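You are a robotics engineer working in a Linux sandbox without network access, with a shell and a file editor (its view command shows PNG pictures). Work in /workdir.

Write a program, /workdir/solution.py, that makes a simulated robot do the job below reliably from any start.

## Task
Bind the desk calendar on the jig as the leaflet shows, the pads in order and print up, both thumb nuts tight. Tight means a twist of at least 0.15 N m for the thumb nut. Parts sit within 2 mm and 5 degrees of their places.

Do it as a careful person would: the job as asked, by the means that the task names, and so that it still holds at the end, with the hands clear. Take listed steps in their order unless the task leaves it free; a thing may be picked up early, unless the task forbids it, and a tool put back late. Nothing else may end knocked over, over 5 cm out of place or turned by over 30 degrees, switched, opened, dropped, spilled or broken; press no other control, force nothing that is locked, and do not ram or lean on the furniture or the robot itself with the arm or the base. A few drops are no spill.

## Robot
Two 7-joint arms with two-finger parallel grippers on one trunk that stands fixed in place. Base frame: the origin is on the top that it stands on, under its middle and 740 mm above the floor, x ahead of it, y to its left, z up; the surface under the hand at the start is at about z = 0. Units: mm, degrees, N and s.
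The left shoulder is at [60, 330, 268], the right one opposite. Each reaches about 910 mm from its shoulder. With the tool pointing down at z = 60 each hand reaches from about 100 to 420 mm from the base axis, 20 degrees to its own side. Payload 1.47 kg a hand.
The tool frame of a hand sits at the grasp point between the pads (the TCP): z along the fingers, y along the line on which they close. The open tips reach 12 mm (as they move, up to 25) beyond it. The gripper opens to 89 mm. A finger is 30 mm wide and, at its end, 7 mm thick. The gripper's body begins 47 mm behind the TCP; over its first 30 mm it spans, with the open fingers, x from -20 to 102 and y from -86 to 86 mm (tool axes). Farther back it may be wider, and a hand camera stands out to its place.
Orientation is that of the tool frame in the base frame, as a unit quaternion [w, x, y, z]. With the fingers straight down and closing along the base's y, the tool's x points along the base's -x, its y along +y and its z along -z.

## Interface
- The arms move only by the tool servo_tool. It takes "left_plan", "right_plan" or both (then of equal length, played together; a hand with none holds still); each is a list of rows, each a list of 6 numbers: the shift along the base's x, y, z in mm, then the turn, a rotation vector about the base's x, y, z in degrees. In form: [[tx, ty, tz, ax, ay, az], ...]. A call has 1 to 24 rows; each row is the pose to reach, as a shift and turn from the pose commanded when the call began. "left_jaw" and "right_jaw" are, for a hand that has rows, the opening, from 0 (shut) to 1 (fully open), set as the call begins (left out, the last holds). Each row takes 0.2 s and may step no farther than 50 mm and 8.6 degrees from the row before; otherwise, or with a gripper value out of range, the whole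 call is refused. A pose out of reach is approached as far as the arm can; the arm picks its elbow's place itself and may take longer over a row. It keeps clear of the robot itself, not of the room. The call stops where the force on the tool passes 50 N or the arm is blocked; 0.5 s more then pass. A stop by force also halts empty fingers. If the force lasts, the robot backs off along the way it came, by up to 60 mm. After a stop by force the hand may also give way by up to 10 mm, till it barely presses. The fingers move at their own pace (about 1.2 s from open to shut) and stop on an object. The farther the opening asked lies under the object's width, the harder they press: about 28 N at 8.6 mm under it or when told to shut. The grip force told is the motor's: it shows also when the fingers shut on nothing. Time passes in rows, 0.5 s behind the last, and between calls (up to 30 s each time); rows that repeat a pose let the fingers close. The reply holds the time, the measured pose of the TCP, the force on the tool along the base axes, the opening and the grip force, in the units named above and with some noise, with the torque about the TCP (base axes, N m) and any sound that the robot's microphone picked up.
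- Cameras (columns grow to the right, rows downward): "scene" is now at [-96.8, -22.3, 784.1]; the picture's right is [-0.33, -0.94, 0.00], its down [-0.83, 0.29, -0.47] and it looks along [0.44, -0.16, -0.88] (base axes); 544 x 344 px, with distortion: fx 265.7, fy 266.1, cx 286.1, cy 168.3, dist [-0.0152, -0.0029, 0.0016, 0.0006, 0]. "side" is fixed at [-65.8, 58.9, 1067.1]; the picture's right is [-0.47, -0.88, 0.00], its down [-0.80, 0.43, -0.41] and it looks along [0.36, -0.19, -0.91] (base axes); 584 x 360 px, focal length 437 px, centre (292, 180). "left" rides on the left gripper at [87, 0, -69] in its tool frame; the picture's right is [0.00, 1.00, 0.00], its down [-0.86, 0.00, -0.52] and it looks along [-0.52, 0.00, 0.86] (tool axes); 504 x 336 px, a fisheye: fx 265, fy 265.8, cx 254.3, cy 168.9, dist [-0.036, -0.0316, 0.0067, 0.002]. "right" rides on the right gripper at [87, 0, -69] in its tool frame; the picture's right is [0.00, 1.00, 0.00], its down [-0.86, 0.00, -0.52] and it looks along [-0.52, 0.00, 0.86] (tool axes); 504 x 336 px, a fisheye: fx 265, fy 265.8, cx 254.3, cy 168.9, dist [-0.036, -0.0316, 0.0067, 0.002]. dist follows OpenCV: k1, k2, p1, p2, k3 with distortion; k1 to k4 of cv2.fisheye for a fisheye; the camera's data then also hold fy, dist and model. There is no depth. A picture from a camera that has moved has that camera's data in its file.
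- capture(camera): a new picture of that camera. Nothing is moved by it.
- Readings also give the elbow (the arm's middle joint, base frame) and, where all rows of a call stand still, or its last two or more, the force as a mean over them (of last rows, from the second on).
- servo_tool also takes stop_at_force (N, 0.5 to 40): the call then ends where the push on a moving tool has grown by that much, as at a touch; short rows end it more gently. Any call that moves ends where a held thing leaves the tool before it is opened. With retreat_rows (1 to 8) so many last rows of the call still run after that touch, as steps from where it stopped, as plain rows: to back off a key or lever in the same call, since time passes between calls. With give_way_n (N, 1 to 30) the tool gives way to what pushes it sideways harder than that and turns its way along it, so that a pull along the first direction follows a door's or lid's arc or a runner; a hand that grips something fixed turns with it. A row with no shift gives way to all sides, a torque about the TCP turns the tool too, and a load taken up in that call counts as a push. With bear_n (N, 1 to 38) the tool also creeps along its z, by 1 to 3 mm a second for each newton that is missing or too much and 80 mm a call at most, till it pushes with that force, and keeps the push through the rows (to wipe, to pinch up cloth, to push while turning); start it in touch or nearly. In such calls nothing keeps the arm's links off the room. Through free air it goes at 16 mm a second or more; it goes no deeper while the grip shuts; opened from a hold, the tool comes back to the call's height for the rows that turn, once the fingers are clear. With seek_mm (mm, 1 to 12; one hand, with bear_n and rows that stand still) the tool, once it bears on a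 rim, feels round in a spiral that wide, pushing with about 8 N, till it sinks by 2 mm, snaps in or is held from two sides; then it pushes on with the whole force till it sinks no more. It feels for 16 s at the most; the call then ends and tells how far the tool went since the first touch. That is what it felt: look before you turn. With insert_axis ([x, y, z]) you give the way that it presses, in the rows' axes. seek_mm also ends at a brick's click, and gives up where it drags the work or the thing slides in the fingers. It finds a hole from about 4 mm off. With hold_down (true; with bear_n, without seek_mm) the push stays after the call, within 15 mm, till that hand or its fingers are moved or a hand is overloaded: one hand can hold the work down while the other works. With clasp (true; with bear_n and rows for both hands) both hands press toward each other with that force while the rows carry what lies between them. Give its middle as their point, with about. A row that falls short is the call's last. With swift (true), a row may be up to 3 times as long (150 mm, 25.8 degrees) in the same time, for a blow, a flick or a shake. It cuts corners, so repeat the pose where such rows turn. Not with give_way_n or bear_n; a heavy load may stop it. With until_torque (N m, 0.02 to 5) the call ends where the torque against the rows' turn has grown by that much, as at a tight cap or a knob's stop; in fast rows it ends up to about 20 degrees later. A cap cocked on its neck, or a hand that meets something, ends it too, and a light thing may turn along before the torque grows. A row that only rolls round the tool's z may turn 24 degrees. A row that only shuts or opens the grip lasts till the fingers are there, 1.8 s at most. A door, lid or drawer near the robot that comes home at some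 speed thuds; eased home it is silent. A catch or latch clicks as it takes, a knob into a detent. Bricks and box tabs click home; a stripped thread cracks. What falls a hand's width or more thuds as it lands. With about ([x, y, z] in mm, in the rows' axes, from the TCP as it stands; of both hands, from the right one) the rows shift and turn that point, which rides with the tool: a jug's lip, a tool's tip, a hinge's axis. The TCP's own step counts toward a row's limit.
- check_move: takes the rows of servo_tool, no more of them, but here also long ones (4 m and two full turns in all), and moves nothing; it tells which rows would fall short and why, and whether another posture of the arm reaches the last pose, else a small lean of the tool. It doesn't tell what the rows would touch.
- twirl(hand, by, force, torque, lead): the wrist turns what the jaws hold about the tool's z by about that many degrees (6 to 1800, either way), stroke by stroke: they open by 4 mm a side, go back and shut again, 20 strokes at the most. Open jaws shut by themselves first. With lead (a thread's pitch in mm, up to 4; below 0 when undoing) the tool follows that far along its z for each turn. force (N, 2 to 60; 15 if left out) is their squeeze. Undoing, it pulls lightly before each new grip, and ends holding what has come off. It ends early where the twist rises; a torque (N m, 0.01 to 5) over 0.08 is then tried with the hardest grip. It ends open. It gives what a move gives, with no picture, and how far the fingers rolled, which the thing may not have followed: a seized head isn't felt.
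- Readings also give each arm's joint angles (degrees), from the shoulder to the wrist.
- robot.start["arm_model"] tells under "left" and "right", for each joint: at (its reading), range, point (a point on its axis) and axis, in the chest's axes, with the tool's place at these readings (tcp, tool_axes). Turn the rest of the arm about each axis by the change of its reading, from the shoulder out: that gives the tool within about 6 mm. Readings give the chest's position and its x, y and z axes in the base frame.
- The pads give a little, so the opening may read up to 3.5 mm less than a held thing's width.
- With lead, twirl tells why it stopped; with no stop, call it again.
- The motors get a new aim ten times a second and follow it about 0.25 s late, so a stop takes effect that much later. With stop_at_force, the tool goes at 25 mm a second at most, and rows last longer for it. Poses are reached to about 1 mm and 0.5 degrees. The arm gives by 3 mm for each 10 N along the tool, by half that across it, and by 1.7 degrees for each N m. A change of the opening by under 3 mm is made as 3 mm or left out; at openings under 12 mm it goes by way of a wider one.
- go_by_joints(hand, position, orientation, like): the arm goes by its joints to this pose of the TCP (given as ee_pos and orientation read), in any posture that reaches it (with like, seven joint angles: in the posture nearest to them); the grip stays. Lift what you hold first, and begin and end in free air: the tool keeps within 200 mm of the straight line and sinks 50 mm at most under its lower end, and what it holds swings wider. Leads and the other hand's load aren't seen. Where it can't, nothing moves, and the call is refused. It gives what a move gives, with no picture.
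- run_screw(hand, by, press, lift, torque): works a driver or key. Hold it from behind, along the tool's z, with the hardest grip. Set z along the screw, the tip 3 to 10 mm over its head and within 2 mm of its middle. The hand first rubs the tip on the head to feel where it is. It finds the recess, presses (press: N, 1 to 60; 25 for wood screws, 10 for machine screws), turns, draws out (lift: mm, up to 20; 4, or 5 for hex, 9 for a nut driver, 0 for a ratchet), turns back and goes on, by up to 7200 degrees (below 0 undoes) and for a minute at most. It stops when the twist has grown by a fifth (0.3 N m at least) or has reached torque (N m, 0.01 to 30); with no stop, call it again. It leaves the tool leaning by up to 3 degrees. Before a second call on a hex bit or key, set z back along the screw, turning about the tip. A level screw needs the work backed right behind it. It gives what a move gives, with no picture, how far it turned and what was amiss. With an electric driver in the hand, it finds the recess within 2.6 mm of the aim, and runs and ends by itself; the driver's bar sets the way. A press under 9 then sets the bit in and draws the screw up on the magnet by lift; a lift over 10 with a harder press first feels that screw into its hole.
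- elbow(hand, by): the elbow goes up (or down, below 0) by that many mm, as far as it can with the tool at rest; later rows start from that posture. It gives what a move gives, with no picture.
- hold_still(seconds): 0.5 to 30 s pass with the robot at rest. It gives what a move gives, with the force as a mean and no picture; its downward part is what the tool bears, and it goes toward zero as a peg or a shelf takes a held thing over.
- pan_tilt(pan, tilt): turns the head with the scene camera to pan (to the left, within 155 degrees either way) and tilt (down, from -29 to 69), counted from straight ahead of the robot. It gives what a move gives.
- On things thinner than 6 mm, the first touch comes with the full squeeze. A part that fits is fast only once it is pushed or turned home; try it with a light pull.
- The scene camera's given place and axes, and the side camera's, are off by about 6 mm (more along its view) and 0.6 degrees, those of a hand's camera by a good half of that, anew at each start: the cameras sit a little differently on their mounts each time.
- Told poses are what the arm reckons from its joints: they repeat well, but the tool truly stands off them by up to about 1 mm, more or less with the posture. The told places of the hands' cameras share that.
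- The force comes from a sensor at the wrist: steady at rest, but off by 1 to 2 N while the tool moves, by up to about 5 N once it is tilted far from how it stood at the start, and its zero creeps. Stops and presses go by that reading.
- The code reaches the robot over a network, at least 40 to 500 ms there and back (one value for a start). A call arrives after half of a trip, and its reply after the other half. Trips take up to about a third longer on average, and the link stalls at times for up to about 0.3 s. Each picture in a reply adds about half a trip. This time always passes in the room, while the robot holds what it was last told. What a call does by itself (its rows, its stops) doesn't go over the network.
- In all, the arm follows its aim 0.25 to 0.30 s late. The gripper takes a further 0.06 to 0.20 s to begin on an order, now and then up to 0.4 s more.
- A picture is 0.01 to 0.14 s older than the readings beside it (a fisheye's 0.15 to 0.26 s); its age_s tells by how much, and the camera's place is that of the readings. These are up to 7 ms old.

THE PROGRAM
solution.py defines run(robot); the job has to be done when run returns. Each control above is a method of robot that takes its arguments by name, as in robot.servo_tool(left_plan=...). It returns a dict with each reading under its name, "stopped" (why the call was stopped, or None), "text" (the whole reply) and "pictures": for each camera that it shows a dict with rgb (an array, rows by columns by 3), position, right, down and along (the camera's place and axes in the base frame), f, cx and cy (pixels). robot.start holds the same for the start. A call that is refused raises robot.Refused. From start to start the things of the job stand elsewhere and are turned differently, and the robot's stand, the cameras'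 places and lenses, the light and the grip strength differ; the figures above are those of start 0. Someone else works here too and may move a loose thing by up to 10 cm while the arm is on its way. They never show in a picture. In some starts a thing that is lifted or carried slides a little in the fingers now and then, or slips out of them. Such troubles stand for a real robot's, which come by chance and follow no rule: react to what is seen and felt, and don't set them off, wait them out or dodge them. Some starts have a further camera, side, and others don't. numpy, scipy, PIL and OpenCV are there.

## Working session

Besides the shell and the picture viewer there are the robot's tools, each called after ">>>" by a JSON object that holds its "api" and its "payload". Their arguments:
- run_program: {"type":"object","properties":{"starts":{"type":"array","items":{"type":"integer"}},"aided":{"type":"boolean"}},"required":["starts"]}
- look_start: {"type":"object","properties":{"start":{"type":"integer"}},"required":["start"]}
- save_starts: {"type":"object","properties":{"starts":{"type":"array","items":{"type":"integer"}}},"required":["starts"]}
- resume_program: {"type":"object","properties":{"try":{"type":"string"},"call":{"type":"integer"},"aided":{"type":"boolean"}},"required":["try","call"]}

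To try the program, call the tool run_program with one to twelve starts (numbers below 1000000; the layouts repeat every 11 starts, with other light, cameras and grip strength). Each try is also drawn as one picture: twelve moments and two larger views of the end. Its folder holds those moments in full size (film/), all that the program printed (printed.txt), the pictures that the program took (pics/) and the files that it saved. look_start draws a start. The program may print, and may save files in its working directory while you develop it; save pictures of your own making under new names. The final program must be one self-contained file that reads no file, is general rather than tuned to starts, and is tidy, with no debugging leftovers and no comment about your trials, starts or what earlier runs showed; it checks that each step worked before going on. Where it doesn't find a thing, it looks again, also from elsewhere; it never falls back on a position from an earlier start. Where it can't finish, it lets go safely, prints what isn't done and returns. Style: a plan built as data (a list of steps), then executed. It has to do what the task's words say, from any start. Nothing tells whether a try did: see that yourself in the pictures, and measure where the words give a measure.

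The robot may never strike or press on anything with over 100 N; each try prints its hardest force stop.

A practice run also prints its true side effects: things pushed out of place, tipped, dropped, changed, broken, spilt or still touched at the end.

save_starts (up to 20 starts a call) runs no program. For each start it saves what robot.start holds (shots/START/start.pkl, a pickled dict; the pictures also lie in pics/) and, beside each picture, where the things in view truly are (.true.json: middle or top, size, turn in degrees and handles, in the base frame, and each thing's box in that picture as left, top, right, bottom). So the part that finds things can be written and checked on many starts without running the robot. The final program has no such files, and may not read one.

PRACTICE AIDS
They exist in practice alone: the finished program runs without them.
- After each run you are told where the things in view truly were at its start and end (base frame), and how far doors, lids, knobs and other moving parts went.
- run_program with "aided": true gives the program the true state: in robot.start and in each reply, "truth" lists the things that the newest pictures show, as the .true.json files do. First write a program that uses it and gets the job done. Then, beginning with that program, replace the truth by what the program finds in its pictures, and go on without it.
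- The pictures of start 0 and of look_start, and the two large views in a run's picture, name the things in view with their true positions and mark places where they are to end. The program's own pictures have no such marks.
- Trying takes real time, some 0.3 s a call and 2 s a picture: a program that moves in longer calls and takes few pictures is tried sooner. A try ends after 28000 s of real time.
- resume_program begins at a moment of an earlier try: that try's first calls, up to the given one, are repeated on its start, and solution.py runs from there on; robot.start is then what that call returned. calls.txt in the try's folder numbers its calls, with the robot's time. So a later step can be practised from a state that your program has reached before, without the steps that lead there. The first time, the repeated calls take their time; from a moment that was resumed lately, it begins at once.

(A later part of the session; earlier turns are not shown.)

View /tmp/ends.png

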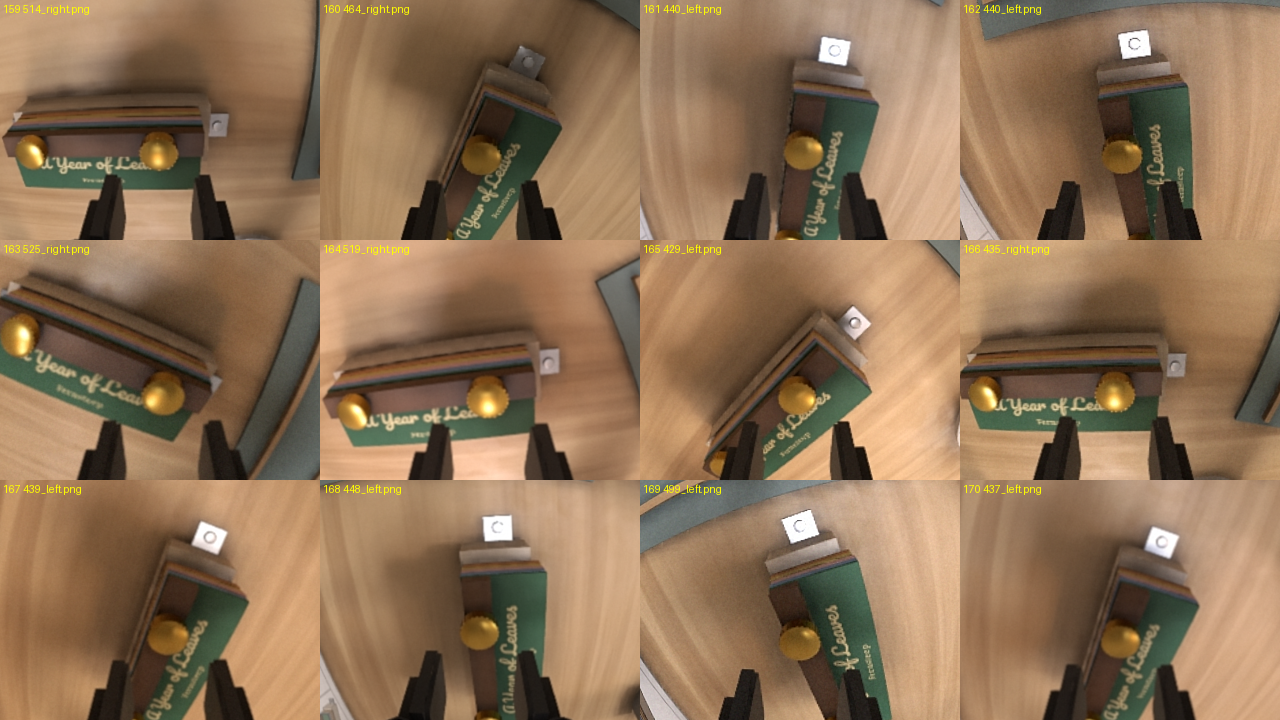

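```bash
cd /workdir && diff <(sed -n '/def tighten/,/does not get tight/p' src_047/8_job.py) <(sed -n '/def tighten/,/does not get tight/p' src/8_job.py) && diff <(sed -n '/def twirl/,/torque asked/p' src_047/5_hand.py) <(sed -n '/def twirl/,/torque asked/p' src/5_hand.py) && echo same tightening code; grep -h -i -A1 "twirl" runs/048_start1*/log.txt | grep -i "N m\|torque" | sed 's/.*text: //' | cut -c1-260 | head -30; grep -n "def in_seat" -A22 src/7b_look.py; python3 - <<'E'
from PIL import Image, ImageDraw
M=Image.new('RGB',(1008,672))
for i,n in enumerate((415,419,422,429)):
    im=Image.open(f'/workdir/runs/051_start165/pics/{n}_left.png').convert('RGB')
    ImageDraw.Draw(im).text((3,3),str(n),fill=(255,255,0)); M.paste(im,(504*(i%2),336*(i//2)))
M.save('/tmp/m.png')
E
```

```text
same tightening code
535 932s twirl l  {'by': 720, 'force': 25, 'torque': 0.25, 'lead': 1.0} -> (299.9 -130.5 98.1 | 0.6 -0.4 -12.3) F [0.6, 0.3, 0.3] M [-0.04, 0.1, 0.0] o 33.3 
538 986s twirl l  {'by': 720, 'force': 25, 'torque': 0.25, 'lead': 1.0} -> (300.1 -129.6 98.0 | -0.1 -0.2 -12.3) F [0.9, 0.0, 0.8] M [0.01, 0.16, 0.0] o 34.6 
543 1041s twirl l  {'by': 720, 'force': 25, 'torque': 0.25, 'lead': 1.0} -> (299.7 -130.1 99.2 | -0.2 -0.5 38.1) F [0.4, 0.0, 0.4] M [0.0, 0.07, 0.0] o 33.6 the twist at the wrist rose to the torque asked for
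fingers rolled: 524.0 | strokes: 5 | stopped: the twist at the wrist rose to the torque asked for
591 1179s twirl r  {'by': 720, 'force': 25, 'torque': 0.25, 'lead': 1.0} -> (299.7 -219.5 97.8 | -0.2 0.2 48.5) F [0.2, 0.1, -0.2] M [-0.03, 0.01, 0.01] o 35.2 
596 1234s twirl r  {'by': 720, 'force': 25, 'torque': 0.25, 'lead': 1.0} -> (298.9 -219.9 97.6 | -0.4 0.4 48.2) F [0.5, 0.2, 0.1] M [-0.04, 0.07, 0.0] o 35.2 
599 1309s twirl r  {'by': 720, 'force': 25, 'torque': 0.25, 'lead': 1.0} -> (299.9 -219.9 97.4 | -0.1 -0.6 -113.9) F [0.8, 0.6, -0.4] M [-0.09, 0.1, 0.01] o 34.9 the twist at the wrist rose to the torque asked for
fingers rolled: 636.0 | strokes: 8 | stopped: the twist at the wrist rose to the torque asked for
355 727s twirl l  {'by': 720, 'force': 25, 'torque': 0.25, 'lead': 1.0} -> (300.3 -129.4 98.0 | -0.3 -0.6 32.6) F [0.0, -0.1, 0.3] M [0.01, 0.0, 0.0] o 34.9 
358 781s twirl l  {'by': 720, 'force': 25, 'torque': 0.25, 'lead': 1.0} -> (299.9 -130.0 97.3 | 0.6 -0.5 32.7) F [0.4, -0.4, 0.5] M [0.04, 0.05, 0.0] o 34.9 
362 824s twirl l  {'by': 720, 'force': 25, 'torque': 0.25, 'lead': 1.0} -> (301.2 -130.5 98.3 | -0.1 -0.4 -13.0) F [0.2, -0.4, 0.5] M [0.05, 0.03, 0.01] o 34.3 the twist at the wrist rose to the torque asked for
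fingers rolled: 426.0 | strokes: 5 | stopped: the twist at the wrist rose to the torque asked for
391 926s twirl r  {'by': 720, 'force': 25, 'torque': 0.25, 'lead': 1.0} -> (299.9 -219.8 97.3 | -0.4 0.8 47.4) F [0.6, -0.4, 0.5] M [0.08, 0.11, 0.0] o 34.3 
394 979s twirl r  {'by': 720, 'force': 25, 'torque': 0.25, 'lead': 1.0} -> (300.9 -219.9 97.4 | -0.4 0.4 47.3) F [0.8, -0.8, 0.1] M [0.13, 0.14, 0.01] o 34.3 
399 1031s twirl r  {'by': 720, 'force': 25, 'torque': 0.25, 'lead': 1.0} -> (300.1 -219.9 98.8 | 0.1 -0.2 -178.2) F [0.6, -0.4, 0.2] M [0.07, 0.09, 0.0] o 34.3 the twist at the wrist rose to the torque asked for
fingers rolled: 458.0 | strokes: 5 | stopped: the twist at the wrist rose to the torque asked for
320 616s twirl l  {'by': 720, 'force': 25, 'torque': 0.25, 'lead': 1.0} -> (349.6 -129.4 97.6 | 0.0 -0.5 -12.5) F [0.1, 0.4, 0.6] M [-0.05, 0.02, -0.01] o 33.1 
323 669s twirl l  {'by': 720, 'force': 25, 'torque': 0.25, 'lead': 1.0} -> (349.7 -129.4 98.0 | 1.0 -0.0 -12.6) F [0.0, 0.3, 0.5] M [-0.03, -0.01, 0.0] o 34.5 
326 717s twirl l  {'by': 720, 'force': 25, 'torque': 0.25, 'lead': 1.0} -> (350.3 -129.3 98.8 | 0.3 0.0 81.1) F [0.0, 0.2, 0.5] M [-0.01, 0.0, 0.0] o 33.5 the twist at the wrist rose to the torque asked for
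fingers rolled: 424.0 | strokes: 5 | stopped: the twist at the wrist rose to the torque asked for
463 1039s twirl r  {'by': 720, 'force': 25, 'torque': 0.25, 'lead': 1.0} -> (349.9 -219.7 98.0 | 0.6 0.2 48.2) F [0.0, 0.1, -0.1] M [-0.02, 0.01, 0.01] o 33.1 
466 1091s twirl r  {'by': 720, 'force': 25, 'torque': 0.25, 'lead': 1.0} -> (349.5 -220.7 97.8 | 0.0 0.1 47.9) F [-0.3, 0.3, -0.2] M [-0.05, -0.04, 0.01] o 33.1 
469 1148s twirl r  {'by': 720, 'force': 25, 'torque': 0.25, 'lead': 1.0} -> (349.8 -219.9 98.4 | 0.0 -0.0 175.6) F [0.0, 0.2, 0.0] M [-0.03, 0.0, 0.01] o 33.5 the twist at the wrist rose to the torque asked for
fingers rolled: 437.0 | strokes: 6 | stopped: the twist at the wrist rose to the torque asked for
394 691s twirl l  {'by': 720, 'force': 25, 'torque': 0.25, 'lead': 1.0} -> (350.0 -131.6 97.8 | 0.5 -0.4 2.1) F [0.6, -0.1, -1.1] M [0.01, 0.1, 0.02] o 34.8 
397 745s twirl l  {'by': 720, 'force': 25, 'torque': 0.25, 'lead': 1.0} -> (349.9 -130.3 97.2 | 0.3 -0.1 2.1) F [0.7, -0.5, -1.1] M [0.06, 0.11, 0.01] o 34.8 
402 796s twirl l  {'by': 720, 'force': 25, 'torque': 0.25, 'lead': 1.0} -> (350.3 -130.5 98.2 | -0.3 -0.4 67.2) F [1.0, -0.2, -1.0] M [0.03, 0.16, 0.01] o 34.4 the twist at the wrist rose to the torque asked for
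fingers rolled: 433.0 | strokes: 5 | stopped: the twist at the wrist rose to the torque asked for
431 892s twirl l  {'by': 720, 'force': 25, 'torque': 0.25, 'lead': 1.0} -> (350.3 -219.9 96.9 | -1.1 -0.8 32.3) F [1.0, -0.1, -0.8] M [0.01, 0.16, 0.01] o 34.8 
435 947s twirl l  {'by': 720, 'force': 25, 'torque': 0.25, 'lead': 1.0} -> (350.2 -220.0 97.7 | 0.2 0.2 31.9) F [1.1, -0.5, -1.1] M [0.07, 0.18, 0.01] o 34.8 
253:    def in_seat(self, view, name, seat):
254-        """Whether the view shows this part at this pose. What is under a sheet has the same outline,
255-        so the posts have to stand out of the sheet, and its colour has to reach into all corners."""
256-        seen = fit(view, name, seat, (2, 2, 2, 2, 2, 2), 3.0)
257-        if seen.support < 0.65 or seen.shown < 0.3 or np.any(np.abs(difference(seat, seen.pose)) > (4, 4, 3, 4, 4, 5)):
258-            return False
259-        if name in BRASS:
260-            return not lacks_brass(view, name, seen.pose)
261-        if all(lacks_brass(view, *post, seat[2, 3] + SHEETS[name].size[2]) for post in self.desk.bound_brass()):
262-            return False
263-        under = ["jig", *(part.name for part in self.desk.parts if part.step and part.name in SHEETS)][-1]
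264-        view = without(view, self.desk.bound_brass())
265-        corners = [coloured_as(view, seen, (name, under), x * np.array((0.55, 0.85)), y * np.array((0.6, 0.95)))
266-                   for x in (-1, 1) for y in (-1, 1)]
267-        return under not in corners and corners.count(name) >= 2
268-
269-
270-def on_desk(pose):
271-    return level(pose[0, 3], pose[1, 3], 0, yaw_of(pose))
272-
273-
274-def calibration(sightings):
275-    """The camera's mount and the jig's pose that agree best with these views of the jig."""
```

View /tmp/m.png

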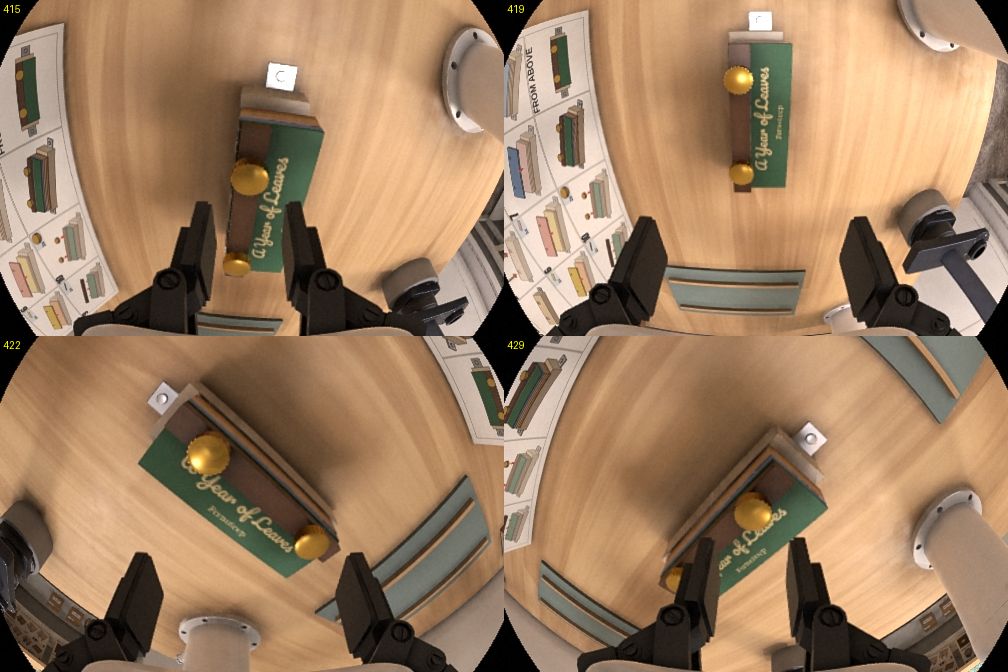

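```bash
cd /workdir && grep -h "^fingers rolled" runs/048_start1*/log.txt | sed 's/.*stopped: //' | sort | uniq -c; for s in $(seq 159 170); do cmp solution.py runs/051_start$s/solution.py || echo differs $s; done; echo "--- setbacks"; grep -H Setback runs/051_start1*/printed.txt | sed 's/runs.051_//; s/.printed.txt//'; echo "--- leftovers"; grep -n -i -E "\bopen\(|truth|pickle|imwrite|debug|TODO|start [0-9]|run [0-9]|earlier" solution.py; grep -n "print(" solution.py; grep -n "^import\|^from" solution.py
```

```text
--- setbacks
start159:Setback: the thumb nut slipped out of the fingers.
start159:Setback: the thumb nut slipped out of the fingers.
start160:Setback: the yellow pad slipped out of the fingers.
start163:Setback: the post does not go into its pocket.
start164:Setback: the yellow pad does not go down the posts.
start165:Setback: the thumb nut is not seen in its place.
start169:Setback: the left hand did not get through (out of reach).
start170:Setback: the thumb nut is no longer where it was.
--- leftovers
1978:                print(f"Setback: {trouble}.")
2257:        print(f"Giving up: {defeat}.")
2261:        print(f"The arms are not parked: {defeat}.")
2263:    print(f"Not yet bound: {left}." if left else "The calendar is bound.")
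7:import copy
8:import itertools
9:import re
10:from dataclasses import dataclass
12:import cv2
13:import numpy as np
14:from scipy.optimize import least_squares
15:from scipy.spatial.transform import Rotation
```

```bash
cd /workdir && grep -h "fingers rolled" runs/048_start1*/log.txt | grep -o "stopped: .*" | sort | uniq -c
```

```text
     22 stopped: the twist at the wrist rose to the torque asked for
```

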